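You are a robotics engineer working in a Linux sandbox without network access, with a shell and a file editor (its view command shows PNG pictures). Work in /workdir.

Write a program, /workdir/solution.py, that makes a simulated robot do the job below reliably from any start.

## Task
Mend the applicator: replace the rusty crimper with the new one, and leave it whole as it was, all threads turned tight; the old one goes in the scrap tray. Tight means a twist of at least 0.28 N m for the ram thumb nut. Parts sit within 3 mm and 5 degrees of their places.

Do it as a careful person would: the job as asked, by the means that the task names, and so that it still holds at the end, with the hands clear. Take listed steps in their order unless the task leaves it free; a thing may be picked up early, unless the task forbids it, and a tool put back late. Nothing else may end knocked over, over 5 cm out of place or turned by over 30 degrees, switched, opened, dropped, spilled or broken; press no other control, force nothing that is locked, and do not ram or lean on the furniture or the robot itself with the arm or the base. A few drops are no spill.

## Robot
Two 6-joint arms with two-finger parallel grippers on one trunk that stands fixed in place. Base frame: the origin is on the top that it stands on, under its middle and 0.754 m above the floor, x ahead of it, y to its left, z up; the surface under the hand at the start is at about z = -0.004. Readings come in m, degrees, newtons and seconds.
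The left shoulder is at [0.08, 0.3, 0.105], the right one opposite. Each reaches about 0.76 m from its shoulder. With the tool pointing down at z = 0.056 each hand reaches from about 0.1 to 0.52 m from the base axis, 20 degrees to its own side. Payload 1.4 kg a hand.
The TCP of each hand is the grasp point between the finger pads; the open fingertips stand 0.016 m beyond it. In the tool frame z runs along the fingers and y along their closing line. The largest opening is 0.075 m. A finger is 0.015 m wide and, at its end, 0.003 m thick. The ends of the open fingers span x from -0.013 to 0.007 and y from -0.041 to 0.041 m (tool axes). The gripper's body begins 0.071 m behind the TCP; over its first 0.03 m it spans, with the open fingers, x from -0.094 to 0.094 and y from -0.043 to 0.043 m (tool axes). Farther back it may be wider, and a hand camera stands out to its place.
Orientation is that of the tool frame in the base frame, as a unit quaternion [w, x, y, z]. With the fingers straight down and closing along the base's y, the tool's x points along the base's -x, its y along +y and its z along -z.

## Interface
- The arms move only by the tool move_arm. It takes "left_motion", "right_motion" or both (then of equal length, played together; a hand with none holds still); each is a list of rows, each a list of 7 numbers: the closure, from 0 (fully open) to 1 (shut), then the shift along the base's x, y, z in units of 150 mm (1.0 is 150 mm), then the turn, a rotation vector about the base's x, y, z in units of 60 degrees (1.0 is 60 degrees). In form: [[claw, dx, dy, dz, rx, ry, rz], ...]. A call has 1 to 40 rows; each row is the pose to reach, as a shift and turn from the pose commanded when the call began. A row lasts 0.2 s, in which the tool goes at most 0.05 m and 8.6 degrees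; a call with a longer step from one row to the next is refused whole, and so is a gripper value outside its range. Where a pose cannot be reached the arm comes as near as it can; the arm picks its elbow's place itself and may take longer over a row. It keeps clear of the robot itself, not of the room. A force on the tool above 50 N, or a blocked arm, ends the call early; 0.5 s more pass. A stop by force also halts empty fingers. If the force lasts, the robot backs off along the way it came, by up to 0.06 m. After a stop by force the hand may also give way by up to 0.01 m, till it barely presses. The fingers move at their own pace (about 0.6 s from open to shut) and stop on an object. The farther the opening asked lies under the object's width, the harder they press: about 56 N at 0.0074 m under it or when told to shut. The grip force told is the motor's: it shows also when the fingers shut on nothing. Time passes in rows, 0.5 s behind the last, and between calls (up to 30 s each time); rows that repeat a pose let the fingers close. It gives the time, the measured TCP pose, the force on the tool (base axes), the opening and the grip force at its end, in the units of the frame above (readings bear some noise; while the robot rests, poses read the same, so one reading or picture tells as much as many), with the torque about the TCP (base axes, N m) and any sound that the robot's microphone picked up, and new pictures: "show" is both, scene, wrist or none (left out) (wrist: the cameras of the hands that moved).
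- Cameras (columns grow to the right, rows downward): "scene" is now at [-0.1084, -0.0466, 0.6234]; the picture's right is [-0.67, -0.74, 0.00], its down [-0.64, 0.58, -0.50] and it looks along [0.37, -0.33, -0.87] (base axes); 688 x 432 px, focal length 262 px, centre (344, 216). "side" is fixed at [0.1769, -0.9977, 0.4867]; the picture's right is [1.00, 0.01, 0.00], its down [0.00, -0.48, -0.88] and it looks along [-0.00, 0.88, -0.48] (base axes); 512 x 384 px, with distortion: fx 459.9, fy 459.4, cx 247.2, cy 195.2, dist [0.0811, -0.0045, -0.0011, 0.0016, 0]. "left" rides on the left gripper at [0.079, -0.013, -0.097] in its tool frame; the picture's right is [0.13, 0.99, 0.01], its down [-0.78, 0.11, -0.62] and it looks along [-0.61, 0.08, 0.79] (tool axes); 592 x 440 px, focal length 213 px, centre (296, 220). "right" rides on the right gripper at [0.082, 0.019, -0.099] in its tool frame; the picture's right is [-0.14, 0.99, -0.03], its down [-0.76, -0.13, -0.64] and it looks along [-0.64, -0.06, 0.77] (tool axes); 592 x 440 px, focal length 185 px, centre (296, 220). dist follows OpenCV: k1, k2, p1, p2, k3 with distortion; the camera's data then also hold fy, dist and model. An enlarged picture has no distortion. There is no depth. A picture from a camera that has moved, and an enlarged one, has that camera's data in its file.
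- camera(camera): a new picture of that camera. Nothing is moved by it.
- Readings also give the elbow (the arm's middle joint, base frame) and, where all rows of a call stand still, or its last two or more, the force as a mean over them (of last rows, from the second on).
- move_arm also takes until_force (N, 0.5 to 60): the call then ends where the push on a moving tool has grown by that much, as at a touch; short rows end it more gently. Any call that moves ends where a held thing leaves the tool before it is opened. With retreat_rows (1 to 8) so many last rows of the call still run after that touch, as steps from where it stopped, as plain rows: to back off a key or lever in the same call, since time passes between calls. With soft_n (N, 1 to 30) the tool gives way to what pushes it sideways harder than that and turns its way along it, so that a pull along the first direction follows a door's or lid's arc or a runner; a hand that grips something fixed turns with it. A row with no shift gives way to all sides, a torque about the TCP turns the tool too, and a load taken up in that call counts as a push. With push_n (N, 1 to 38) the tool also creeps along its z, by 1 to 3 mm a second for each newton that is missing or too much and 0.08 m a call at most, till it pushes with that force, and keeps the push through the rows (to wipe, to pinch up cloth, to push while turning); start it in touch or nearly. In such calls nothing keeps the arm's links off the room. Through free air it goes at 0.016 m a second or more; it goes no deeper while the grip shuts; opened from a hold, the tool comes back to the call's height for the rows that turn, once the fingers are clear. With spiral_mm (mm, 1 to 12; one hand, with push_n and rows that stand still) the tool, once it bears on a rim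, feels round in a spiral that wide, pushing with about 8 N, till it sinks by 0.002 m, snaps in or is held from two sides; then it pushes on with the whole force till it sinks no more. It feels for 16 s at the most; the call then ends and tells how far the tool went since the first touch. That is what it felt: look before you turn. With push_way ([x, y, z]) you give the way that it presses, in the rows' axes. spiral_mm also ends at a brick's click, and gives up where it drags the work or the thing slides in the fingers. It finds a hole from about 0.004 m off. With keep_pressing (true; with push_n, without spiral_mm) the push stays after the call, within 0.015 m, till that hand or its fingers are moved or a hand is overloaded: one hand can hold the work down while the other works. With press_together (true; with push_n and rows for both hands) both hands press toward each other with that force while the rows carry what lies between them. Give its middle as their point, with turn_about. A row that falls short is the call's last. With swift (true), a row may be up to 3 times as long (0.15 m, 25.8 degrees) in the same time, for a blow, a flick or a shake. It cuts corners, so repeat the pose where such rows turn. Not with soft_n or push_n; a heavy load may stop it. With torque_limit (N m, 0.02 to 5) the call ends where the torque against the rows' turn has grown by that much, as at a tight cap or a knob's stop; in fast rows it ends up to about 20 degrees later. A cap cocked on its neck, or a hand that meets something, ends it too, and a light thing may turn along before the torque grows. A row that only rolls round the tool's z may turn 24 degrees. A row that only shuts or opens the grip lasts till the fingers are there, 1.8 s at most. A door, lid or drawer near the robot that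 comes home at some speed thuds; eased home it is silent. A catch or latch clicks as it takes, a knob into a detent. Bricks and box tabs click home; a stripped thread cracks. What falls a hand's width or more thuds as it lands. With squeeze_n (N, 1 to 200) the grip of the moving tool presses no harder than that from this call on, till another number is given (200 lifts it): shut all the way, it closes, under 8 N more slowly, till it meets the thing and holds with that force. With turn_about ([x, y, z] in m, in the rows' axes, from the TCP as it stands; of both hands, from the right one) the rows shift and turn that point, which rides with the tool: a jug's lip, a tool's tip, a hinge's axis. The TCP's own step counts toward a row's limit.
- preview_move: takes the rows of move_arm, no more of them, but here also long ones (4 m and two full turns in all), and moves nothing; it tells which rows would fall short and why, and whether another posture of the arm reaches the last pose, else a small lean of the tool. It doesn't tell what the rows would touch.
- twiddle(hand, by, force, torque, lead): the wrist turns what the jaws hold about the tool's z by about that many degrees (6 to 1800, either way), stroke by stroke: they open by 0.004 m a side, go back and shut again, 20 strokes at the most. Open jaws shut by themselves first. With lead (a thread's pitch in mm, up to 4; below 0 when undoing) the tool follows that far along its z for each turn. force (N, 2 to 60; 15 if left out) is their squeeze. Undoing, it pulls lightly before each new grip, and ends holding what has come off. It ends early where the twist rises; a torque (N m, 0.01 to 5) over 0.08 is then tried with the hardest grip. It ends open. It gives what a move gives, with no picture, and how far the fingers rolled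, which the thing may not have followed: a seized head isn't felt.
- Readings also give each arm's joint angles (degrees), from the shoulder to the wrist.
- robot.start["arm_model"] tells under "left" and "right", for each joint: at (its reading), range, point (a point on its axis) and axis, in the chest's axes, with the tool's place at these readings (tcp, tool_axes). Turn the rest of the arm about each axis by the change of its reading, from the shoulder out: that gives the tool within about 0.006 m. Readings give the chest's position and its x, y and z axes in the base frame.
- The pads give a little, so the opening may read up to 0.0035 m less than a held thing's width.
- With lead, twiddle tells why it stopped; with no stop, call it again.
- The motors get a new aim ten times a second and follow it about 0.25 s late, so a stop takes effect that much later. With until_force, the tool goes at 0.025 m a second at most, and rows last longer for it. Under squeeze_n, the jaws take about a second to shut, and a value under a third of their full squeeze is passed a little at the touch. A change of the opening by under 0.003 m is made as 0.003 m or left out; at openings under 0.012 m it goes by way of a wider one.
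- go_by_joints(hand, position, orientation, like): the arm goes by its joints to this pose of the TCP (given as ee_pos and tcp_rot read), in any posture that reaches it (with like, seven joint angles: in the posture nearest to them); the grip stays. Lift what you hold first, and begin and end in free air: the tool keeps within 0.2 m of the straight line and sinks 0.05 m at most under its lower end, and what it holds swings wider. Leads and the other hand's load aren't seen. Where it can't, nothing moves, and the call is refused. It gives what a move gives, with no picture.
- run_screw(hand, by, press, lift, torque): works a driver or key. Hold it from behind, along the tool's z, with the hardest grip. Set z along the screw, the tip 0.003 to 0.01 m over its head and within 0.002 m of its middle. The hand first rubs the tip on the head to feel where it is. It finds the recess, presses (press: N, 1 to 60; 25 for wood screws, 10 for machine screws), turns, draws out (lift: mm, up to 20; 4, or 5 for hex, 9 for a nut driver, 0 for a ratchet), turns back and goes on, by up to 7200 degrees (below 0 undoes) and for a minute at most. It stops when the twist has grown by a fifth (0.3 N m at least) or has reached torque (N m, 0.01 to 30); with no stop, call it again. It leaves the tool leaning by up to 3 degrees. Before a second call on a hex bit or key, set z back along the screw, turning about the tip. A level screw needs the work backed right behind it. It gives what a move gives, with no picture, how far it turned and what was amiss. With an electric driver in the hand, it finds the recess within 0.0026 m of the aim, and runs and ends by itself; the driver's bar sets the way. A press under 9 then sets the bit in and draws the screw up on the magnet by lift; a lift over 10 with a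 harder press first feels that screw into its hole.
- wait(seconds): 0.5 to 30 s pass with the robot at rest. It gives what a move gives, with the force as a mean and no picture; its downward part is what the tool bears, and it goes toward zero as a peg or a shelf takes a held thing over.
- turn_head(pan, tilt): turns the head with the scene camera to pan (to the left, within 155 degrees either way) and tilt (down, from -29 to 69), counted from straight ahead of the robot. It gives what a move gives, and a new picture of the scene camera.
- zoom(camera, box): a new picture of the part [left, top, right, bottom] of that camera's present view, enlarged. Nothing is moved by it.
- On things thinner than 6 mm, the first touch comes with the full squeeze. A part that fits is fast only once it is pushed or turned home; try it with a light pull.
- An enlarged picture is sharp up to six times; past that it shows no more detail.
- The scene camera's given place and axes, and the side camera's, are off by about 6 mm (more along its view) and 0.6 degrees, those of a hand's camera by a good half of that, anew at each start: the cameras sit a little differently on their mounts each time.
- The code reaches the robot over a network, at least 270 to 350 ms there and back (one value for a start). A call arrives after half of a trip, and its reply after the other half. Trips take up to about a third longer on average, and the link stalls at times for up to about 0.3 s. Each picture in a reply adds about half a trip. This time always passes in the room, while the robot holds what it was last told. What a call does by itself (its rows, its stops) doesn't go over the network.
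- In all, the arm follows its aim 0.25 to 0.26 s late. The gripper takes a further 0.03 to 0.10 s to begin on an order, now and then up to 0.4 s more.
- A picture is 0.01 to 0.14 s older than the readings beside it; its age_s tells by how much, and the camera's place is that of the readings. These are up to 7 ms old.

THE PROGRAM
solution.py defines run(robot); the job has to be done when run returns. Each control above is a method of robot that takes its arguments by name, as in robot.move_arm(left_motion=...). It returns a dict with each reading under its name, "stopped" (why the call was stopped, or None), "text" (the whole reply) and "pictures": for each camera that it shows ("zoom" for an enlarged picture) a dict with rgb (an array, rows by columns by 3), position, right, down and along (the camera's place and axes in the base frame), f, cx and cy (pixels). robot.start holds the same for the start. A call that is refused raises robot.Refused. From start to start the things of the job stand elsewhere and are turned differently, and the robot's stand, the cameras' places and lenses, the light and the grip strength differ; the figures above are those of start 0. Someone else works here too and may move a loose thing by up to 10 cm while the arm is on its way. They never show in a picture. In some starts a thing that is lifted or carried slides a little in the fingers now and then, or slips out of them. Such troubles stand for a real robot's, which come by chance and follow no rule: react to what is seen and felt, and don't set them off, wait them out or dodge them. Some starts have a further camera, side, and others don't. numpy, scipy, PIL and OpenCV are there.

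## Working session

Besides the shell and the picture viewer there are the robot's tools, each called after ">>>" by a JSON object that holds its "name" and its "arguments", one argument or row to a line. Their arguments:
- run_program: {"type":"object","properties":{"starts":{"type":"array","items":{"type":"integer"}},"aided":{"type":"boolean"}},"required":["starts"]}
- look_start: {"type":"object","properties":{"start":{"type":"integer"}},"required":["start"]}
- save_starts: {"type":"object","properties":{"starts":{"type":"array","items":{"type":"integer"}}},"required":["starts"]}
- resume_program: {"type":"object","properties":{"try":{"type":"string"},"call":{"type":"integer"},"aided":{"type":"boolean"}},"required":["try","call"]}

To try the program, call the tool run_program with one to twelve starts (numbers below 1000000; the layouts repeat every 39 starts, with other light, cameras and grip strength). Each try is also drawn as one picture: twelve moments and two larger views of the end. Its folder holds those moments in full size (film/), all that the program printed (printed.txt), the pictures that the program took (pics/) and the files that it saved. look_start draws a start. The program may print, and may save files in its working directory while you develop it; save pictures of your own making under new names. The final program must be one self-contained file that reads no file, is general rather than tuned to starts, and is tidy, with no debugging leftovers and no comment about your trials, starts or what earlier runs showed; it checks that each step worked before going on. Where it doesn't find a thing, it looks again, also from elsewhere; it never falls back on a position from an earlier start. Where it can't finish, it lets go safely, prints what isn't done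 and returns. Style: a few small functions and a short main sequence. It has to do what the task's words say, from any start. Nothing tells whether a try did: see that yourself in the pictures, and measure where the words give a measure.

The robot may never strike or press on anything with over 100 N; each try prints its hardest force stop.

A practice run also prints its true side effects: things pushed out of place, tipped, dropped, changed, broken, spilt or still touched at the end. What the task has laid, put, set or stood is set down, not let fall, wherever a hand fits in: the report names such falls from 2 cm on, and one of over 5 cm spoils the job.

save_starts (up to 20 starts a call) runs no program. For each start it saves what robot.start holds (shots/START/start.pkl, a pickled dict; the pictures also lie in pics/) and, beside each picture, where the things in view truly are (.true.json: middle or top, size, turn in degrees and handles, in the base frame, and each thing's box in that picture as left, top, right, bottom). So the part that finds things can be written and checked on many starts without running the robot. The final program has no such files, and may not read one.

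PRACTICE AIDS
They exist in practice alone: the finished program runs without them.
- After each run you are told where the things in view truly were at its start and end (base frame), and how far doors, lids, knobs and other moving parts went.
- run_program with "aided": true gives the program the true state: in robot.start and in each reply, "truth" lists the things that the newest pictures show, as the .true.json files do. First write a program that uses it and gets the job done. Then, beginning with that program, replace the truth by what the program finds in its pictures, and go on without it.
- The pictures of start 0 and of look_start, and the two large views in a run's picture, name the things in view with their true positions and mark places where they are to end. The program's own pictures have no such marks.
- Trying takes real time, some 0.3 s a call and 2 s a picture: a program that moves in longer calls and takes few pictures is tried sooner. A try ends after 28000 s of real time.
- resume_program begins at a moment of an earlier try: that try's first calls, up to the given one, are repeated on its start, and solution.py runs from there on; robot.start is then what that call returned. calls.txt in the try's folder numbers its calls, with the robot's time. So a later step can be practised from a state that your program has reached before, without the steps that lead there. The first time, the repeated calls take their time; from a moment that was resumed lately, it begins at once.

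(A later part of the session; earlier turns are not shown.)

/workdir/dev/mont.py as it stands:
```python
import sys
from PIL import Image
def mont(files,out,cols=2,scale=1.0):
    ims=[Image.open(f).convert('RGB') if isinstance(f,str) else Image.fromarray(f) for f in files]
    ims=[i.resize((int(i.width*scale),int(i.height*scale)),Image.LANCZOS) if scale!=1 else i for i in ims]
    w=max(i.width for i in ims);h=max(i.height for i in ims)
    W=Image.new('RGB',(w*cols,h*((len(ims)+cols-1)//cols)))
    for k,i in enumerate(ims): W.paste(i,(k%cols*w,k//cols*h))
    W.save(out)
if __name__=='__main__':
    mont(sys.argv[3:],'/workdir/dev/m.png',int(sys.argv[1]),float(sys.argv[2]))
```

View /workdir/dev/m.png

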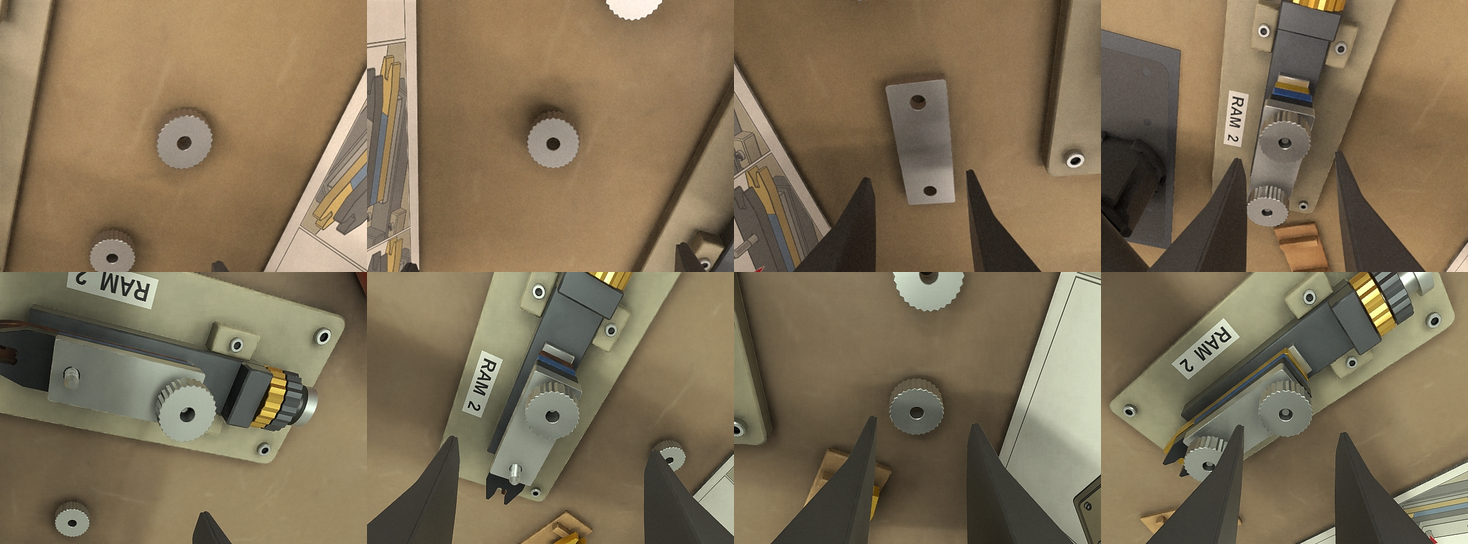

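>>> {"name": "run_program", "arguments": {
  "starts": [2024,2025,2026,2027,2028,2029,2030,2031,2032,2033,2034,2035]
}}

```text
start 2024: the program ran to its end; ended at 1331 s after 556 calls; force stops 0; side effects: none; picture: runs/043_start2024/film.png
truly, at the start (base frame, m): crimper middle [0.242, 0.191, 0.014], turned -120.0 degrees; blue spacer middle [0.272, 0.357, 0.039], turned -92.0 degrees; outer punch middle [0.271, 0.343, 0.047], turned -92.0 degrees; clamp plate middle [0.272, 0.357, 0.055], turned -92.0 degrees; ram thumb nut middle [0.273, 0.382, 0.066], turned -92.0 degrees; ram thumb nut middle [0.271, 0.332, 0.067], turned 66.0 degrees; rusty crimper middle [0.271, 0.34, 0.031], turned -92.0 degrees; scrap tray top [0.177, 0.584, 0.001], turned -102.0 degrees; leaflet middle [0.559, 0.35, 0.121], turned -106.0 degrees; crimper rest middle [0.244, 0.195, 0.003], turned -120.0 degrees; anvils bin middle [0.633, -0.286, 0.057], turned -91.0 degrees; dowels bin middle [0.639, -0.125, 0.057], turned -92.0 degrees; spacers bin middle [0.645, 0.037, 0.057], turned -93.0 degrees; scrap tray middle [0.177, 0.584, 0.01], turned -102.0 degrees
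truly, at the end (base frame, m): crimper middle [0.271, 0.341, 0.031], turned -92.0 degrees; blue spacer middle [0.271, 0.357, 0.039], turned -92.0 degrees; outer punch middle [0.271, 0.343, 0.047], turned -92.0 degrees; clamp plate middle [0.271, 0.357, 0.055], turned -92.0 degrees; ram thumb nut middle [0.273, 0.382, 0.066], turned -94.0 degrees; ram thumb nut middle [0.271, 0.332, 0.066], turned -163.0 degrees; rusty crimper middle [0.178, 0.58, 0.005], turned 77.0 degrees; scrap tray top [0.177, 0.584, 0.001], turned -102.0 degrees; scrap tray middle [0.177, 0.584, 0.01], turned -102.0 degrees; anvils bin middle [0.633, -0.286, 0.057], turned -91.0 degrees; dowels bin middle [0.639, -0.125, 0.057], turned -92.0 degrees; crimper rest middle [0.244, 0.195, 0.003], turned -120.0 degrees; leaflet middle [0.559, 0.35, 0.121], turned -106.0 degrees; spacers bin middle [0.645, 0.037, 0.057], turned -93.0 degrees
The applicator is mended.

start 2025: the program ran to its end; ended at 1296 s after 520 calls; force stops 0; side effects: none; picture: runs/043_start2025/film.png
truly, at the start (base frame, m): crimper middle [0.292, 0.128, 0.016], turned 125.0 degrees; blue spacer middle [0.238, 0.357, 0.044], turned -96.0 degrees; outer punch middle [0.237, 0.342, 0.052], turned -96.0 degrees; clamp plate middle [0.238, 0.357, 0.061], turned -96.0 degrees; ram thumb nut middle [0.241, 0.383, 0.073], turned 64.0 degrees; ram thumb nut middle [0.235, 0.331, 0.073], turned -96.0 degrees; rusty crimper middle [0.236, 0.339, 0.035], turned -96.0 degrees; scrap tray top [0.309, 0.591, 0.003], turned -67.0 degrees; leaflet middle [0.506, 0.331, 0.142], turned -96.0 degrees; anvils bin middle [0.559, -0.307, 0.058], turned -95.0 degrees; crimper rest middle [0.279, 0.147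, 0.006], turned -95.0 degrees; dowels bin middle [0.575, -0.146, 0.058], turned -95.0 degrees; scrap tray middle [0.309, 0.591, 0.013], turned -67.0 degrees; spacers bin middle [0.591, 0.015, 0.058], turned -96.0 degrees; guides bin middle [0.651, 0.624, 0.058], turned -96.0 degrees
truly, at the end (base frame, m): crimper middle [0.236, 0.339, 0.035], turned -95.0 degrees; blue spacer middle [0.238, 0.358, 0.044], turned -96.0 degrees; outer punch middle [0.237, 0.342, 0.052], turned -96.0 degrees; clamp plate middle [0.238, 0.357, 0.061], turned -96.0 degrees; ram thumb nut middle [0.241, 0.383, 0.073], turned -165.0 degrees; ram thumb nut middle [0.235, 0.331, 0.073], turned -99.0 degrees; rusty crimper middle [0.309, 0.589, 0.007], turned 113.0 degrees; scrap tray top [0.312, 0.592, 0.003], turned -66.0 degrees; anvils bin middle [0.559, -0.307, 0.058], turned -95.0 degrees; scrap tray middle [0.312, 0.592, 0.013], turned -66.0 degrees; dowels bin middle [0.575, -0.146, 0.058], turned -95.0 degrees; leaflet middle [0.506, 0.331, 0.142], turned -96.0 degrees; spacers bin middle [0.591, 0.015, 0.058], turned -96.0 degrees; crimper rest middle [0.279, 0.147, 0.006], turned -95.0 degrees
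The applicator is mended.

start 2026: the program ran to its end; ended at 1357 s after 573 calls; force stops 0; side effects: none; picture: runs/043_start2026/film.png
truly, at the start (base frame, m): crimper middle [0.146, -0.471, 0.015], turned -81.0 degrees; blue spacer middle [0.245, -0.328, 0.044], turned -92.0 degrees; outer punch middle [0.244, -0.343, 0.052], turned -92.0 degrees; clamp plate middle [0.245, -0.328, 0.061], turned -92.0 degrees; ram thumb nut middle [0.246, -0.301, 0.074], turned 63.0 degrees; ram thumb nut middle [0.244, -0.355, 0.075], turned 176.0 degrees; rusty crimper middle [0.244, -0.346, 0.035], turned -92.0 degrees; scrap tray top [0.124, -0.033, 0.003], turned -86.0 degrees; leaflet middle [0.425, -0.329, 0.122], turned -92.0 degrees; crimper rest middle [0.16, -0.473, 0.005], turned -72.0 degrees; shims bin middle [0.651, 0.29, 0.062], turned -92.0 degrees; pawls bin middle [0.646, 0.128, 0.062], turned -93.0 degrees; scrap tray middle [0.124, -0.033, 0.014], turned -86.0 degrees; washers bin middle [0.661, 0.599, 0.062], turned -91.0 degrees; guides bin middle [0.64, -0.034, 0.062], turned -92.0 degrees
truly, at the end (base frame, m): crimper middle [0.244, -0.346, 0.035], turned -92.0 degrees; blue spacer middle [0.246, -0.328, 0.044], turned -92.0 degrees; outer punch middle [0.244, -0.343, 0.052], turned -92.0 degrees; clamp plate middle [0.245, -0.328, 0.061], turned -92.0 degrees; ram thumb nut middle [0.246, -0.301, 0.073], turned 7.0 degrees; ram thumb nut middle [0.244, -0.355, 0.073], turned 178.0 degrees; rusty crimper middle [0.126, -0.034, 0.007], turned 93.0 degrees; scrap tray top [0.124, -0.033, 0.003], turned -86.0 degrees; scrap tray middle [0.124, -0.033, 0.014], turned -86.0 degrees; leaflet middle [0.425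, -0.329, 0.122], turned -92.0 degrees; shims bin middle [0.651, 0.29, 0.062], turned -92.0 degrees; pawls bin middle [0.646, 0.128, 0.062], turned -93.0 degrees; crimper rest middle [0.154, -0.474, 0.005], turned -71.0 degrees; washers bin middle [0.661, 0.599, 0.062], turned -91.0 degrees; guides bin middle [0.64, -0.034, 0.062], turned -92.0 degrees
The applicator is mended.

start 2027: the program ran to its end; ended at 1259 s after 569 calls; force stops 0; side effects: none; picture: runs/043_start2027/film.png
truly, at the start (base frame, m): crimper middle [0.13, 0.173, 0.014], turned -89.0 degrees; blue spacer middle [0.247, 0.341, 0.038], turned -92.0 degrees; outer punch middle [0.246, 0.327, 0.046], turned -92.0 degrees; clamp plate middle [0.247, 0.341, 0.054], turned -92.0 degrees; ram thumb nut middle [0.247, 0.366, 0.066], turned -119.0 degrees; ram thumb nut middle [0.246, 0.316, 0.067], turned 113.0 degrees; rusty crimper middle [0.246, 0.324, 0.03], turned -92.0 degrees; scrap tray top [0.292, 0.621, 0.0], turned -106.0 degrees; leaflet middle [0.516, 0.332, 0.129], turned -93.0 degrees; anvils bin middle [0.609, -0.302, 0.054], turned -91.0 degrees; dowels bin middle [0.615, -0.14, 0.054], turned -92.0 degrees; crimper rest middle [0.118, 0.178, 0.003], turned -90.0 degrees; scrap tray middle [0.292, 0.621, 0.011], turned -106.0 degrees; spacers bin middle [0.62, 0.022, 0.054], turned -93.0 degrees; guides bin middle [0.642, 0.633, 0.054], turned -93.0 degrees
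truly, at the end (base frame, m): crimper middle [0.246, 0.324, 0.03], turned -92.0 degrees; blue spacer middle [0.246, 0.342, 0.038], turned -92.0 degrees; outer punch middle [0.246, 0.327, 0.046], turned -92.0 degrees; clamp plate middle [0.247, 0.341, 0.054], turned -92.0 degrees; ram thumb nut middle [0.247, 0.366, 0.065], turned -171.0 degrees; ram thumb nut middle [0.246, 0.316, 0.065], turned -162.0 degrees; rusty crimper middle [0.292, 0.618, 0.004], turned 74.0 degrees; scrap tray top [0.292, 0.621, 0.0], turned -106.0 degrees; anvils bin middle [0.609, -0.302, 0.054], turned -91.0 degrees; scrap tray middle [0.292, 0.621, 0.011], turned -106.0 degrees; dowels bin middle [0.615, -0.14, 0.054], turned -92.0 degrees; crimper rest middle [0.118, 0.178, 0.003], turned -90.0 degrees; leaflet middle [0.516, 0.332, 0.129], turned -93.0 degrees; spacers bin middle [0.62, 0.022, 0.054], turned -93.0 degrees
The applicator is mended.

start 2028: the program ran to its end; ended at 1560 s after 1017 calls; force stops 0; side effects: none; picture: runs/043_start2028/film.png
truly, at the start (base frame, m): crimper middle [0.174, -0.456, 0.014], turned -58.0 degrees; blue spacer middle [0.253, -0.33, 0.039], turned -84.0 degrees; outer punch middle [0.255, -0.344, 0.047], turned -84.0 degrees; clamp plate middle [0.253, -0.33, 0.055], turned -84.0 degrees; ram thumb nut middle [0.25, -0.304, 0.067], turned -84.0 degrees; ram thumb nut middle [0.256, -0.355, 0.067], turned 54.0 degrees; rusty crimper middle [0.255, -0.347, 0.03], turned -84.0 degrees; scrap tray top [0.215, -0.062, 0.0], turned -116.0 degrees; leaflet middle [0.52, -0.3, 0.129], turned -84.0 degrees; shims bin middle [0.568, 0.339, 0.056], turned -84.0 degrees; pawls bin middle [0.585, 0.178, 0.056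], turned -84.0 degrees; crimper rest middle [0.167, -0.452, 0.003], turned -87.0 degrees; scrap tray middle [0.215, -0.062, 0.009], turned -116.0 degrees; guides bin middle [0.603, 0.017, 0.056], turned -84.0 degrees; washers bin middle [0.534, 0.647, 0.056], turned -83.0 degrees; spacers bin middle [0.669, -0.592, 0.056], turned -84.0 degrees
truly, at the end (base frame, m): crimper middle [0.121, -0.335, 0.0], turned -112.0 degrees; blue spacer middle [0.347, -0.189, 0.0], turned -84.0 degrees; outer punch middle [0.321, -0.489, 0.0], turned -84.0 degrees; clamp plate middle [0.359, -0.401, 0.0], turned -84.0 degrees; ram thumb nut middle [0.347, -0.316, 0.003], turned 20.0 degrees; ram thumb nut middle [0.345, -0.261, 0.003], turned -55.0 degrees; rusty crimper middle [0.213, -0.064, 0.004], turned 63.0 degrees; scrap tray top [0.215, -0.062, 0.0], turned -116.0 degrees; scrap tray middle [0.215, -0.062, 0.009], turned -116.0 degrees; shims bin middle [0.568, 0.339, 0.056], turned -84.0 degrees; pawls bin middle [0.585, 0.178, 0.056], turned -84.0 degrees; leaflet middle [0.52, -0.3, 0.129], turned -84.0 degrees; crimper rest middle [0.167, -0.452, 0.003], turned -87.0 degrees; guides bin middle [0.603, 0.017, 0.056], turned -84.0 degrees; washers bin middle [0.534, 0.647, 0.056], turned -83.0 degrees
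Trying again: the new crimper is not between the fingers.
Trying again: the new crimper is out of reach.
Trying again: the new crimper is out of reach.
Trying again: the new crimper is out of reach.
Trying again: the new crimper is out of reach.
Trying again: the new crimper is out of reach.
The applicator is not mended: the new crimper is out of reach.
Not done: mount the new crimper.
Not done: mount the blue spacer.
Not done: mount the outer punch.
Not done: mount the clamp plate.
Not done: mount the thumb nut.
Not done: mount the thumb nut.

start 2029: the program ran to its end; ended at 1547 s after 690 calls; force stops 0; side effects: none; picture: runs/043_start2029/film.png
truly, at the start (base frame, m): crimper middle [0.331, -0.053, 0.012], turned 66.0 degrees; blue spacer middle [0.253, 0.201, 0.039], turned -96.0 degrees; outer punch middle [0.252, 0.187, 0.047], turned -96.0 degrees; clamp plate middle [0.253, 0.201, 0.055], turned -96.0 degrees; ram thumb nut middle [0.255, 0.227, 0.068], turned -73.0 degrees; ram thumb nut middle [0.25, 0.175, 0.067], turned -96.0 degrees; rusty crimper middle [0.251, 0.184, 0.031], turned -96.0 degrees; scrap tray top [0.266, 0.465, 0.0], turned -135.0 degrees; leaflet middle [0.54, 0.169, 0.125], turned -98.0 degrees; dowels bin middle [0.59, -0.302, 0.06], turned -95.0 degrees; scrap tray middle [0.266, 0.465, 0.011], turned -135.0 degrees; anvils bin middle [0.575, -0.463, 0.06], turned -95.0 degrees; crimper rest middle [0.33, -0.061, 0.002], turned -120.0 degrees; spacers bin middle [0.606, -0.141, 0.06], turned -96.0 degrees; guides bin middle [0.666, 0.468, 0.06], turned -96.0 degrees
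truly, at the end (base frame, m): crimper middle [0.251, 0.184, 0.031], turned -95.0 degrees; blue spacer middle [0.253, 0.202, 0.039], turned -95.0 degrees; outer punch middle [0.251, 0.187, 0.047], turned -95.0 degrees; clamp plate middle [0.254, 0.201, 0.055], turned -96.0 degrees; ram thumb nut middle [0.255, 0.227, 0.067], turned -57.0 degrees; ram thumb nut middle [0.25, 0.175, 0.067], turned 144.0 degrees; rusty crimper middle [0.261, 0.461, 0.004], turned 45.0 degrees; scrap tray top [0.266, 0.465, 0.0], turned -135.0 degrees; scrap tray middle [0.266, 0.465, 0.011], turned -135.0 degrees; dowels bin middle [0.59, -0.302, 0.06], turned -95.0 degrees; anvils bin middle [0.575, -0.463, 0.06], turned -95.0 degrees; crimper rest middle [0.331, -0.062, 0.002], turned -119.0 degrees; spacers bin middle [0.606, -0.141, 0.06], turned -96.0 degrees; leaflet middle [0.54, 0.169, 0.125], turned -98.0 degrees
Trying again: the blue spacer is not between the fingers.
Trying again: the clamp plate is not between the fingers.
The applicator is mended.

start 2030: the program ran to its end; ended at 1424 s after 606 calls; force stops 0; side effects: none; picture: runs/043_start2030/film.png
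truly, at the start (base frame, m): crimper middle [0.302, 0.143, 0.01], turned 82.0 degrees; blue spacer middle [0.242, 0.331, 0.036], turned -92.0 degrees; outer punch middle [0.242, 0.317, 0.044], turned -92.0 degrees; clamp plate middle [0.242, 0.331, 0.052], turned -92.0 degrees; ram thumb nut middle [0.243, 0.356, 0.064], turned 61.0 degrees; ram thumb nut middle [0.242, 0.305, 0.065], turned 104.0 degrees; rusty crimper middle [0.242, 0.314, 0.028], turned -92.0 degrees; scrap tray top [0.119, 0.499, -0.003], turned -51.0 degrees; leaflet middle [0.521, 0.331, 0.121], turned -92.0 degrees; crimper rest middle [0.315, 0.13, -0.001], turned -108.0 degrees; anvils bin middle [0.607, -0.311, 0.051], turned -91.0 degrees; dowels bin middle [0.612, -0.149, 0.051], turned -91.0 degrees; scrap tray middle [0.119, 0.499, 0.007], turned -51.0 degrees; spacers bin middle [0.617, 0.013, 0.051], turned -92.0 degrees; guides bin middle [0.637, 0.624, 0.051], turned -92.0 degrees
truly, at the end (base frame, m): crimper middle [0.242, 0.314, 0.028], turned -92.0 degrees; blue spacer middle [0.242, 0.331, 0.036], turned -92.0 degrees; outer punch middle [0.242, 0.316, 0.044], turned -92.0 degrees; clamp plate middle [0.243, 0.33, 0.052], turned -92.0 degrees; ram thumb nut middle [0.243, 0.356, 0.064], turned 159.0 degrees; ram thumb nut middle [0.242, 0.305, 0.064], turned -8.0 degrees; rusty crimper middle [0.119, 0.498, 0.001], turned 129.0 degrees; scrap tray top [0.119, 0.499, -0.003], turned -51.0 degrees; scrap tray middle [0.119, 0.499, 0.007], turned -51.0 degrees; anvils bin middle [0.607, -0.311, 0.051], turned -91.0 degrees; dowels bin middle [0.612, -0.149, 0.051], turned -91.0 degrees; leaflet middle [0.521, 0.331, 0.121], turned -92.0 degrees; crimper rest middle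 [0.315, 0.13, -0.001], turned -108.0 degrees; spacers bin middle [0.617, 0.013, 0.051], turned -92.0 degrees
The applicator is mended.

start 2031: the program ran to its end; ended at 1358 s after 575 calls; force stops 0; side effects: none; picture: runs/043_start2031/film.png
truly, at the start (base frame, m): crimper middle [0.344, -0.505, 0.017], turned -63.0 degrees; blue spacer middle [0.292, -0.285, 0.042], turned -86.0 degrees; outer punch middle [0.293, -0.299, 0.05], turned -86.0 degrees; clamp plate middle [0.292, -0.285, 0.058], turned -86.0 degrees; ram thumb nut middle [0.29, -0.259, 0.072], turned -145.0 degrees; ram thumb nut middle [0.293, -0.31, 0.07], turned -86.0 degrees; rusty crimper middle [0.293, -0.302, 0.034], turned -86.0 degrees; scrap tray top [0.183, -0.058, 0.003], turned -61.0 degrees; leaflet middle [0.537, -0.275, 0.128], turned -88.0 degrees; crimper rest middle [0.342, -0.501, 0.006], turned -63.0 degrees; shims bin middle [0.636, 0.369, 0.064], turned -86.0 degrees; pawls bin middle [0.646, 0.207, 0.064], turned -87.0 degrees; scrap tray middle [0.183, -0.058, 0.012], turned -61.0 degrees; guides bin middle [0.657, 0.045, 0.064], turned -87.0 degrees; spacers bin middle [0.695, -0.565, 0.064], turned -87.0 degrees
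truly, at the end (base frame, m): crimper middle [0.293, -0.301, 0.034], turned -86.0 degrees; blue spacer middle [0.292, -0.285, 0.042], turned -87.0 degrees; outer punch middle [0.293, -0.298, 0.05], turned -86.0 degrees; clamp plate middle [0.292, -0.284, 0.058], turned -86.0 degrees; ram thumb nut middle [0.29, -0.259, 0.07], turned 160.0 degrees; ram thumb nut middle [0.293, -0.31, 0.07], turned 178.0 degrees; rusty crimper middle [0.182, -0.063, 0.007], turned 120.0 degrees; scrap tray top [0.183, -0.058, 0.003], turned -61.0 degrees; scrap tray middle [0.183, -0.058, 0.012], turned -61.0 degrees; shims bin middle [0.636, 0.369, 0.064], turned -86.0 degrees; pawls bin middle [0.646, 0.207, 0.064], turned -87.0 degrees; leaflet middle [0.537, -0.275, 0.128], turned -88.0 degrees; guides bin middle [0.657, 0.045, 0.064], turned -87.0 degrees; crimper rest middle [0.342, -0.501, 0.006], turned -63.0 degrees
The applicator is mended.

start 2032: the program ran to its end; ended at 1369 s after 598 calls; force stops 0; side effects: none; picture: runs/043_start2032/film.png
truly, at the start (base frame, m): crimper middle [0.211, 0.119, 0.013], turned 73.0 degrees; blue spacer middle [0.264, 0.347, 0.042], turned -91.0 degrees; outer punch middle [0.264, 0.332, 0.051], turned -91.0 degrees; clamp plate middle [0.264, 0.347, 0.059], turned -91.0 degrees; ram thumb nut middle [0.265, 0.373, 0.071], turned -91.0 degrees; ram thumb nut middle [0.264, 0.32, 0.072], turned 29.0 degrees; rusty crimper middle [0.264, 0.328, 0.034], turned -91.0 degrees; scrap tray top [0.185, 0.623, 0.001], turned -84.0 degrees; leaflet middle [0.533, 0.344, 0.139], turned -91.0 degrees; anvils bin middle [0.641, -0.287, 0.057], turned -90.0 degrees; crimper rest middle [0.201, 0.135, 0.003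], turned -89.0 degrees; dowels bin middle [0.644, -0.125, 0.057], turned -90.0 degrees; spacers bin middle [0.646, 0.037, 0.057], turned -91.0 degrees; scrap tray middle [0.185, 0.623, 0.01], turned -84.0 degrees; guides bin middle [0.653, 0.649, 0.057], turned -91.0 degrees
truly, at the end (base frame, m): crimper middle [0.264, 0.329, 0.034], turned -90.0 degrees; blue spacer middle [0.264, 0.346, 0.042], turned -90.0 degrees; outer punch middle [0.264, 0.332, 0.051], turned -90.0 degrees; clamp plate middle [0.265, 0.346, 0.059], turned -91.0 degrees; ram thumb nut middle [0.265, 0.373, 0.071], turned -32.0 degrees; ram thumb nut middle [0.264, 0.32, 0.072], turned -124.0 degrees; rusty crimper middle [0.184, 0.62, 0.005], turned 96.0 degrees; scrap tray top [0.185, 0.623, 0.001], turned -84.0 degrees; scrap tray middle [0.185, 0.623, 0.01], turned -84.0 degrees; anvils bin middle [0.641, -0.287, 0.057], turned -90.0 degrees; dowels bin middle [0.644, -0.125, 0.057], turned -90.0 degrees; crimper rest middle [0.202, 0.135, 0.003], turned -88.0 degrees; leaflet middle [0.533, 0.344, 0.139], turned -91.0 degrees; spacers bin middle [0.646, 0.037, 0.057], turned -91.0 degrees
Trying again: the thumb nut is not between the fingers.
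The applicator is mended.

start 2033: the program ran to its end; ended at 1378 s after 599 calls; force stops 0; side effects: none; picture: runs/043_start2033/film.png
truly, at the start (base frame, m): crimper middle [0.149, 0.058, 0.015], turned -111.0 degrees; outer punch middle [0.284, 0.143, 0.045], turned -96.0 degrees; clamp plate middle [0.286, 0.156, 0.053], turned -96.0 degrees; ram thumb nut middle [0.288, 0.179, 0.063], turned -96.0 degrees; ram thumb nut middle [0.283, 0.132, 0.063], turned -96.0 degrees; rusty crimper middle [0.284, 0.14, 0.03], turned -96.0 degrees; scrap tray top [0.335, 0.423, 0.003], turned -60.0 degrees; scrap tray middle [0.335, 0.423, 0.012], turned -60.0 degrees; leaflet middle [0.566, 0.124, 0.132], turned -97.0 degrees; dowels bin middle [0.621, -0.351, 0.064], turned -95.0 degrees; spacers bin middle [0.637, -0.189, 0.064], turned -96.0 degrees; anvils bin middle [0.604, -0.512, 0.064], turned -95.0 degrees; guides bin middle [0.7, 0.419, 0.064], turned -96.0 degrees; crimper rest middle [0.15, 0.061, 0.005], turned -111.0 degrees; pawls bin middle [0.717, 0.581, 0.064], turned -96.0 degrees
truly, at the end (base frame, m): crimper middle [0.284, 0.14, 0.03], turned -96.0 degrees; blue spacer middle [0.286, 0.156, 0.038], turned -96.0 degrees; outer punch middle [0.285, 0.143, 0.045], turned -96.0 degrees; clamp plate middle [0.286, 0.156, 0.053], turned -96.0 degrees; ram thumb nut middle [0.288, 0.179, 0.063], turned -36.0 degrees; ram thumb nut middle [0.283, 0.132, 0.063], turned -34.0 degrees; rusty crimper middle [0.334, 0.424, 0.006], turned 120.0 degrees; scrap tray top [0.335, 0.423, 0.003], turned -60.0 degrees; scrap tray middle [0.335, 0.423, 0.012], turned -60.0 degrees; dowels bin middle [0.621, -0.351, 0.064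], turned -95.0 degrees; spacers bin middle [0.637, -0.189, 0.064], turned -96.0 degrees; anvils bin middle [0.604, -0.512, 0.064], turned -95.0 degrees; crimper rest middle [0.15, 0.061, 0.005], turned -111.0 degrees; leaflet middle [0.566, 0.124, 0.132], turned -97.0 degrees
Trying again: the rusty crimper is not between the fingers.
The applicator is mended.

start 2034: the program ran to its end; ended at 1557 s after 687 calls; force stops 0; side effects: none; picture: runs/043_start2034/film.png
truly, at the start (base frame, m): crimper middle [0.28, -0.534, 0.017], turned -97.0 degrees; blue spacer middle [0.271, -0.322, 0.043], turned -88.0 degrees; outer punch middle [0.272, -0.336, 0.051], turned -88.0 degrees; clamp plate middle [0.271, -0.322, 0.059], turned -88.0 degrees; ram thumb nut middle [0.27, -0.296, 0.073], turned -69.0 degrees; ram thumb nut middle [0.273, -0.348, 0.072], turned 106.0 degrees; rusty crimper middle [0.272, -0.34, 0.034], turned -88.0 degrees; scrap tray top [0.216, -0.086, 0.003], turned -134.0 degrees; leaflet middle [0.54, -0.31, 0.139], turned -88.0 degrees; shims bin middle [0.629, 0.325, 0.061], turned -88.0 degrees; crimper rest middle [0.281, -0.53, 0.006], turned -97.0 degrees; pawls bin middle [0.636, 0.163, 0.061], turned -88.0 degrees; scrap tray middle [0.216, -0.086, 0.014], turned -134.0 degrees; guides bin middle [0.643, 0.001, 0.061], turned -88.0 degrees; washers bin middle [0.615, 0.634, 0.061], turned -87.0 degrees; spacers bin middle [0.669, -0.611, 0.061], turned -88.0 degrees
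truly, at the end (base frame, m): crimper middle [0.272, -0.339, 0.034], turned -88.0 degrees; blue spacer middle [0.272, -0.322, 0.043], turned -88.0 degrees; outer punch middle [0.272, -0.336, 0.051], turned -87.0 degrees; clamp plate middle [0.271, -0.322, 0.059], turned -88.0 degrees; ram thumb nut middle [0.27, -0.296, 0.071], turned 171.0 degrees; ram thumb nut middle [0.273, -0.348, 0.071], turned -153.0 degrees; rusty crimper middle [0.215, -0.087, 0.008], turned 46.0 degrees; scrap tray top [0.216, -0.086, 0.003], turned -134.0 degrees; scrap tray middle [0.216, -0.086, 0.014], turned -134.0 degrees; shims bin middle [0.629, 0.325, 0.061], turned -88.0 degrees; pawls bin middle [0.636, 0.163, 0.061], turned -88.0 degrees; leaflet middle [0.54, -0.31, 0.139], turned -88.0 degrees; crimper rest middle [0.281, -0.53, 0.006], turned -97.0 degrees; guides bin middle [0.643, 0.001, 0.061], turned -88.0 degrees; washers bin middle [0.615, 0.634, 0.061], turned -87.0 degrees
The applicator is mended.

start 2035: the program ran to its end; ended at 1476 s after 597 calls; force stops 0; side effects: none; picture: runs/043_start2035/film.png
truly, at the start (base frame, m): crimper middle [0.173, -0.549, 0.012], turned 76.0 degrees; blue spacer middle [0.269, -0.334, 0.035], turned -85.0 degrees; outer punch middle [0.27, -0.347, 0.042], turned -85.0 degrees; clamp plate middle [0.269, -0.334, 0.05], turned -85.0 degrees; ram thumb nut middle [0.267, -0.311, 0.061], turned -80.0 degrees; ram thumb nut middle [0.271, -0.358, 0.061], turned -60.0 degrees; rusty crimper middle [0.27, -0.35, 0.027], turned -85.0 degrees; scrap tray top [0.18, -0.051, 0.0], turned -100.0 degrees; leaflet middle [0.536, -0.31, 0.132], turned -85.0 degrees; shims bin middle [0.593, 0.328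, 0.056], turned -85.0 degrees; pawls bin middle [0.608, 0.167, 0.056], turned -85.0 degrees; scrap tray middle [0.18, -0.051, 0.01], turned -100.0 degrees; crimper rest middle [0.16, -0.545, 0.002], turned -98.0 degrees; guides bin middle [0.623, 0.005, 0.056], turned -85.0 degrees; washers bin middle [0.563, 0.637, 0.056], turned -84.0 degrees; spacers bin middle [0.681, -0.604, 0.056], turned -85.0 degrees
truly, at the end (base frame, m): crimper middle [0.271, -0.35, 0.027], turned -84.0 degrees; blue spacer middle [0.269, -0.334, 0.035], turned -85.0 degrees; outer punch middle [0.27, -0.348, 0.042], turned -85.0 degrees; clamp plate middle [0.269, -0.334, 0.049], turned -84.0 degrees; ram thumb nut middle [0.267, -0.311, 0.06], turned -6.0 degrees; ram thumb nut middle [0.271, -0.358, 0.06], turned 12.0 degrees; rusty crimper middle [0.181, -0.054, 0.004], turned 80.0 degrees; scrap tray top [0.18, -0.051, 0.0], turned -100.0 degrees; scrap tray middle [0.18, -0.051, 0.01], turned -100.0 degrees; shims bin middle [0.593, 0.328, 0.056], turned -85.0 degrees; pawls bin middle [0.608, 0.167, 0.056], turned -85.0 degrees; leaflet middle [0.536, -0.31, 0.132], turned -85.0 degrees; guides bin middle [0.623, 0.005, 0.056], turned -85.0 degrees; washers bin middle [0.563, 0.637, 0.056], turned -84.0 degrees; crimper rest middle [0.16, -0.545, 0.002], turned -98.0 degrees
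The applicator is mended.
```

>>> {"name": "run_program", "arguments": {
  "starts": [2036,2037,2038]
}}

```text
start 2036: the program ran to its end; ended at 1402 s after 587 calls; force stops 0; side effects: none; picture: runs/044_start2036/film.png
truly, at the start (base frame, m): crimper middle [0.227, 0.108, 0.009], turned -103.0 degrees; blue spacer middle [0.306, 0.231, 0.035], turned -97.0 degrees; outer punch middle [0.304, 0.217, 0.043], turned -97.0 degrees; clamp plate middle [0.306, 0.231, 0.051], turned -97.0 degrees; ram thumb nut middle [0.309, 0.256, 0.065], turned -171.0 degrees; ram thumb nut middle [0.303, 0.206, 0.063], turned -97.0 degrees; rusty crimper middle [0.304, 0.214, 0.027], turned -97.0 degrees; scrap tray top [0.268, 0.519, -0.004], turned -96.0 degrees; leaflet middle [0.558, 0.201, 0.124], turned -94.0 degrees; dowels bin middle [0.632, -0.279, 0.057], turned -96.0 degrees; crimper rest middle [0.213, 0.136, -0.002], turned -85.0 degrees; anvils bin middle [0.613, -0.44, 0.057], turned -96.0 degrees; scrap tray middle [0.268, 0.519, 0.007], turned -96.0 degrees; spacers bin middle [0.651, -0.119, 0.057], turned -98.0 degrees; guides bin middle [0.725, 0.489, 0.057], turned -97.0 degrees
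truly, at the end (base frame, m): crimper middle [0.304, 0.214, 0.027], turned -96.0 degrees; blue spacer middle [0.306, 0.231, 0.035], turned -97.0 degrees; outer punch middle [0.305, 0.217, 0.043], turned -97.0 degrees; clamp plate middle [0.306, 0.232, 0.051], turned -97.0 degrees; ram thumb nut middle [0.309, 0.256, 0.063], turned -62.0 degrees; ram thumb nut middle [0.303, 0.206, 0.063], turned -48.0 degrees; rusty crimper middle [0.267, 0.515, 0.0], turned 84.0 degrees; scrap tray top [0.267, 0.519, -0.004], turned -96.0 degrees; scrap tray middle [0.267, 0.519, 0.007], turned -96.0 degrees; dowels bin middle [0.632, -0.279, 0.057], turned -96.0 degrees; anvils bin middle [0.613, -0.44, 0.057], turned -96.0 degrees; crimper rest middle [0.213, 0.136, -0.002], turned -85.0 degrees; spacers bin middle [0.651, -0.119, 0.057], turned -98.0 degrees; leaflet middle [0.558, 0.201, 0.124], turned -94.0 degrees
Trying again: the clamp plate is not between the fingers.
The applicator is mended.

start 2037: the program ran to its end; ended at 1303 s after 558 calls; force stops 0; side effects: none; picture: runs/044_start2037/film.png
truly, at the start (base frame, m): crimper middle [0.144, 0.194, 0.009], turned 91.0 degrees; blue spacer middle [0.235, 0.342, 0.033], turned -89.0 degrees; outer punch middle [0.235, 0.328, 0.041], turned -89.0 degrees; clamp plate middle [0.235, 0.342, 0.049], turned -89.0 degrees; ram thumb nut middle [0.235, 0.366, 0.06], turned 6.0 degrees; ram thumb nut middle [0.236, 0.317, 0.06], turned 51.0 degrees; rusty crimper middle [0.235, 0.325, 0.026], turned -89.0 degrees; scrap tray top [0.163, 0.658, -0.003], turned -142.0 degrees; leaflet middle [0.504, 0.348, 0.132], turned -89.0 degrees; anvils bin middle [0.635, -0.28, 0.057], turned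 -88.0 degrees; crimper rest middle [0.149, 0.19, -0.001], turned -89.0 degrees; dowels bin middle [0.631, -0.118, 0.057], turned -88.0 degrees; spacers bin middle [0.627, 0.044, 0.057], turned -89.0 degrees; guides bin middle [0.613, 0.656, 0.057], turned -89.0 degrees; scrap tray middle [0.163, 0.658, 0.008], turned -142.0 degrees
truly, at the end (base frame, m): crimper middle [0.235, 0.326, 0.026], turned -89.0 degrees; blue spacer middle [0.235, 0.341, 0.033], turned -89.0 degrees; outer punch middle [0.236, 0.329, 0.041], turned -88.0 degrees; clamp plate middle [0.235, 0.342, 0.049], turned -89.0 degrees; ram thumb nut middle [0.235, 0.366, 0.06], turned -100.0 degrees; ram thumb nut middle [0.236, 0.317, 0.06], turned -47.0 degrees; rusty crimper middle [0.163, 0.653, 0.001], turned 38.0 degrees; scrap tray top [0.162, 0.658, -0.003], turned -142.0 degrees; scrap tray middle [0.162, 0.658, 0.008], turned -142.0 degrees; anvils bin middle [0.635, -0.28, 0.057], turned -88.0 degrees; dowels bin middle [0.631, -0.118, 0.057], turned -88.0 degrees; crimper rest middle [0.15, 0.191, -0.001], turned -89.0 degrees; leaflet middle [0.504, 0.348, 0.132], turned -89.0 degrees; spacers bin middle [0.627, 0.044, 0.057], turned -89.0 degrees
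The applicator is mended.

start 2038: the program ran to its end; ended at 1301 s after 551 calls; force stops 0; side effects: none; picture: runs/044_start2038/film.png
truly, at the start (base frame, m): crimper middle [0.363, 0.136, 0.016], turned -54.0 degrees; blue spacer middle [0.267, 0.295, 0.04], turned -91.0 degrees; outer punch middle [0.267, 0.281, 0.048], turned -91.0 degrees; clamp plate middle [0.267, 0.295, 0.056], turned -91.0 degrees; ram thumb nut middle [0.268, 0.32, 0.068], turned 147.0 degrees; ram thumb nut middle [0.267, 0.27, 0.068], turned 141.0 degrees; rusty crimper middle [0.267, 0.278, 0.032], turned -91.0 degrees; scrap tray top [0.21, 0.503, 0.002], turned -75.0 degrees; leaflet middle [0.536, 0.29, 0.137], turned -91.0 degrees; crimper rest middle [0.361, 0.139, 0.005], turned -54.0 degrees; anvils bin middle [0.641, -0.342, 0.056], turned -90.0 degrees; dowels bin middle [0.644, -0.18, 0.056], turned -91.0 degrees; scrap tray middle [0.21, 0.503, 0.011], turned -75.0 degrees; spacers bin middle [0.647, -0.018, 0.056], turned -92.0 degrees; guides bin middle [0.657, 0.594, 0.056], turned -92.0 degrees
truly, at the end (base frame, m): crimper middle [0.267, 0.279, 0.032], turned -91.0 degrees; blue spacer middle [0.267, 0.294, 0.04], turned -91.0 degrees; outer punch middle [0.267, 0.281, 0.048], turned -91.0 degrees; clamp plate middle [0.267, 0.295, 0.056], turned -91.0 degrees; ram thumb nut middle [0.268, 0.32, 0.067], turned -164.0 degrees; ram thumb nut middle [0.267, 0.27, 0.067], turned -35.0 degrees; rusty crimper middle [0.209, 0.499, 0.006], turned 105.0 degrees; scrap tray top [0.21, 0.503, 0.002], turned -75.0 degrees; scrap tray middle [0.21, 0.503, 0.011], turned -75.0 degrees; anvils bin middle [0.641, -0.342, 0.056],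 turned -90.0 degrees; dowels bin middle [0.644, -0.18, 0.056], turned -91.0 degrees; leaflet middle [0.536, 0.29, 0.137], turned -91.0 degrees; crimper rest middle [0.361, 0.139, 0.005], turned -54.0 degrees; spacers bin middle [0.647, -0.018, 0.056], turned -92.0 degrees
The applicator is mended.
```

```bash
cd /workdir; cmp solution.py runs/044_start2038/solution.py && echo "solution.py is the version that ran"; cat runs/0{37,42,43,44}_start20*/printed.txt | grep -c "not between"; grep -l "not between" runs/0{37,42,43,44}_start20*/printed.txt | wc -l; cat runs/0{37,42,43,44}_start20*/printed.txt | grep -c "is mended"; ls runs/043_start2028/pics | grep png | sed 's/.png//; s/_zoom/z/; s/_left/c/; s/_right/c/' | sort -n | awk '$1+0>270 && $1+0<360' | tr '\n' ' '; python dev/mont.py 1 0.9 $(ls runs/043_start2028/film/11*)
```

```text
solution.py is the version that ran
16
13
38
275z 280c 295z 298c 299z 300c 311c 316z 319c 320z 321c 326z 339c 340z 341z 342z 343z 344z 346z 347z 348z 349z 350z 351z 353c 354z 355z 357c 358z 
```

View /workdir/dev/m.png

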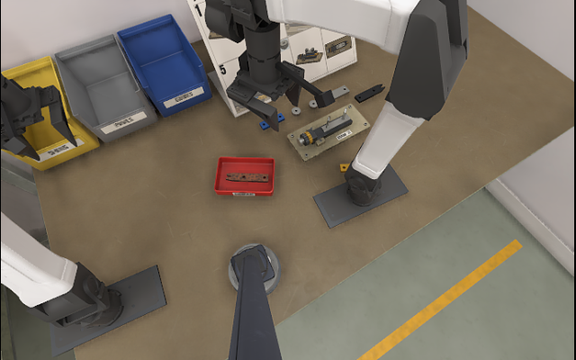

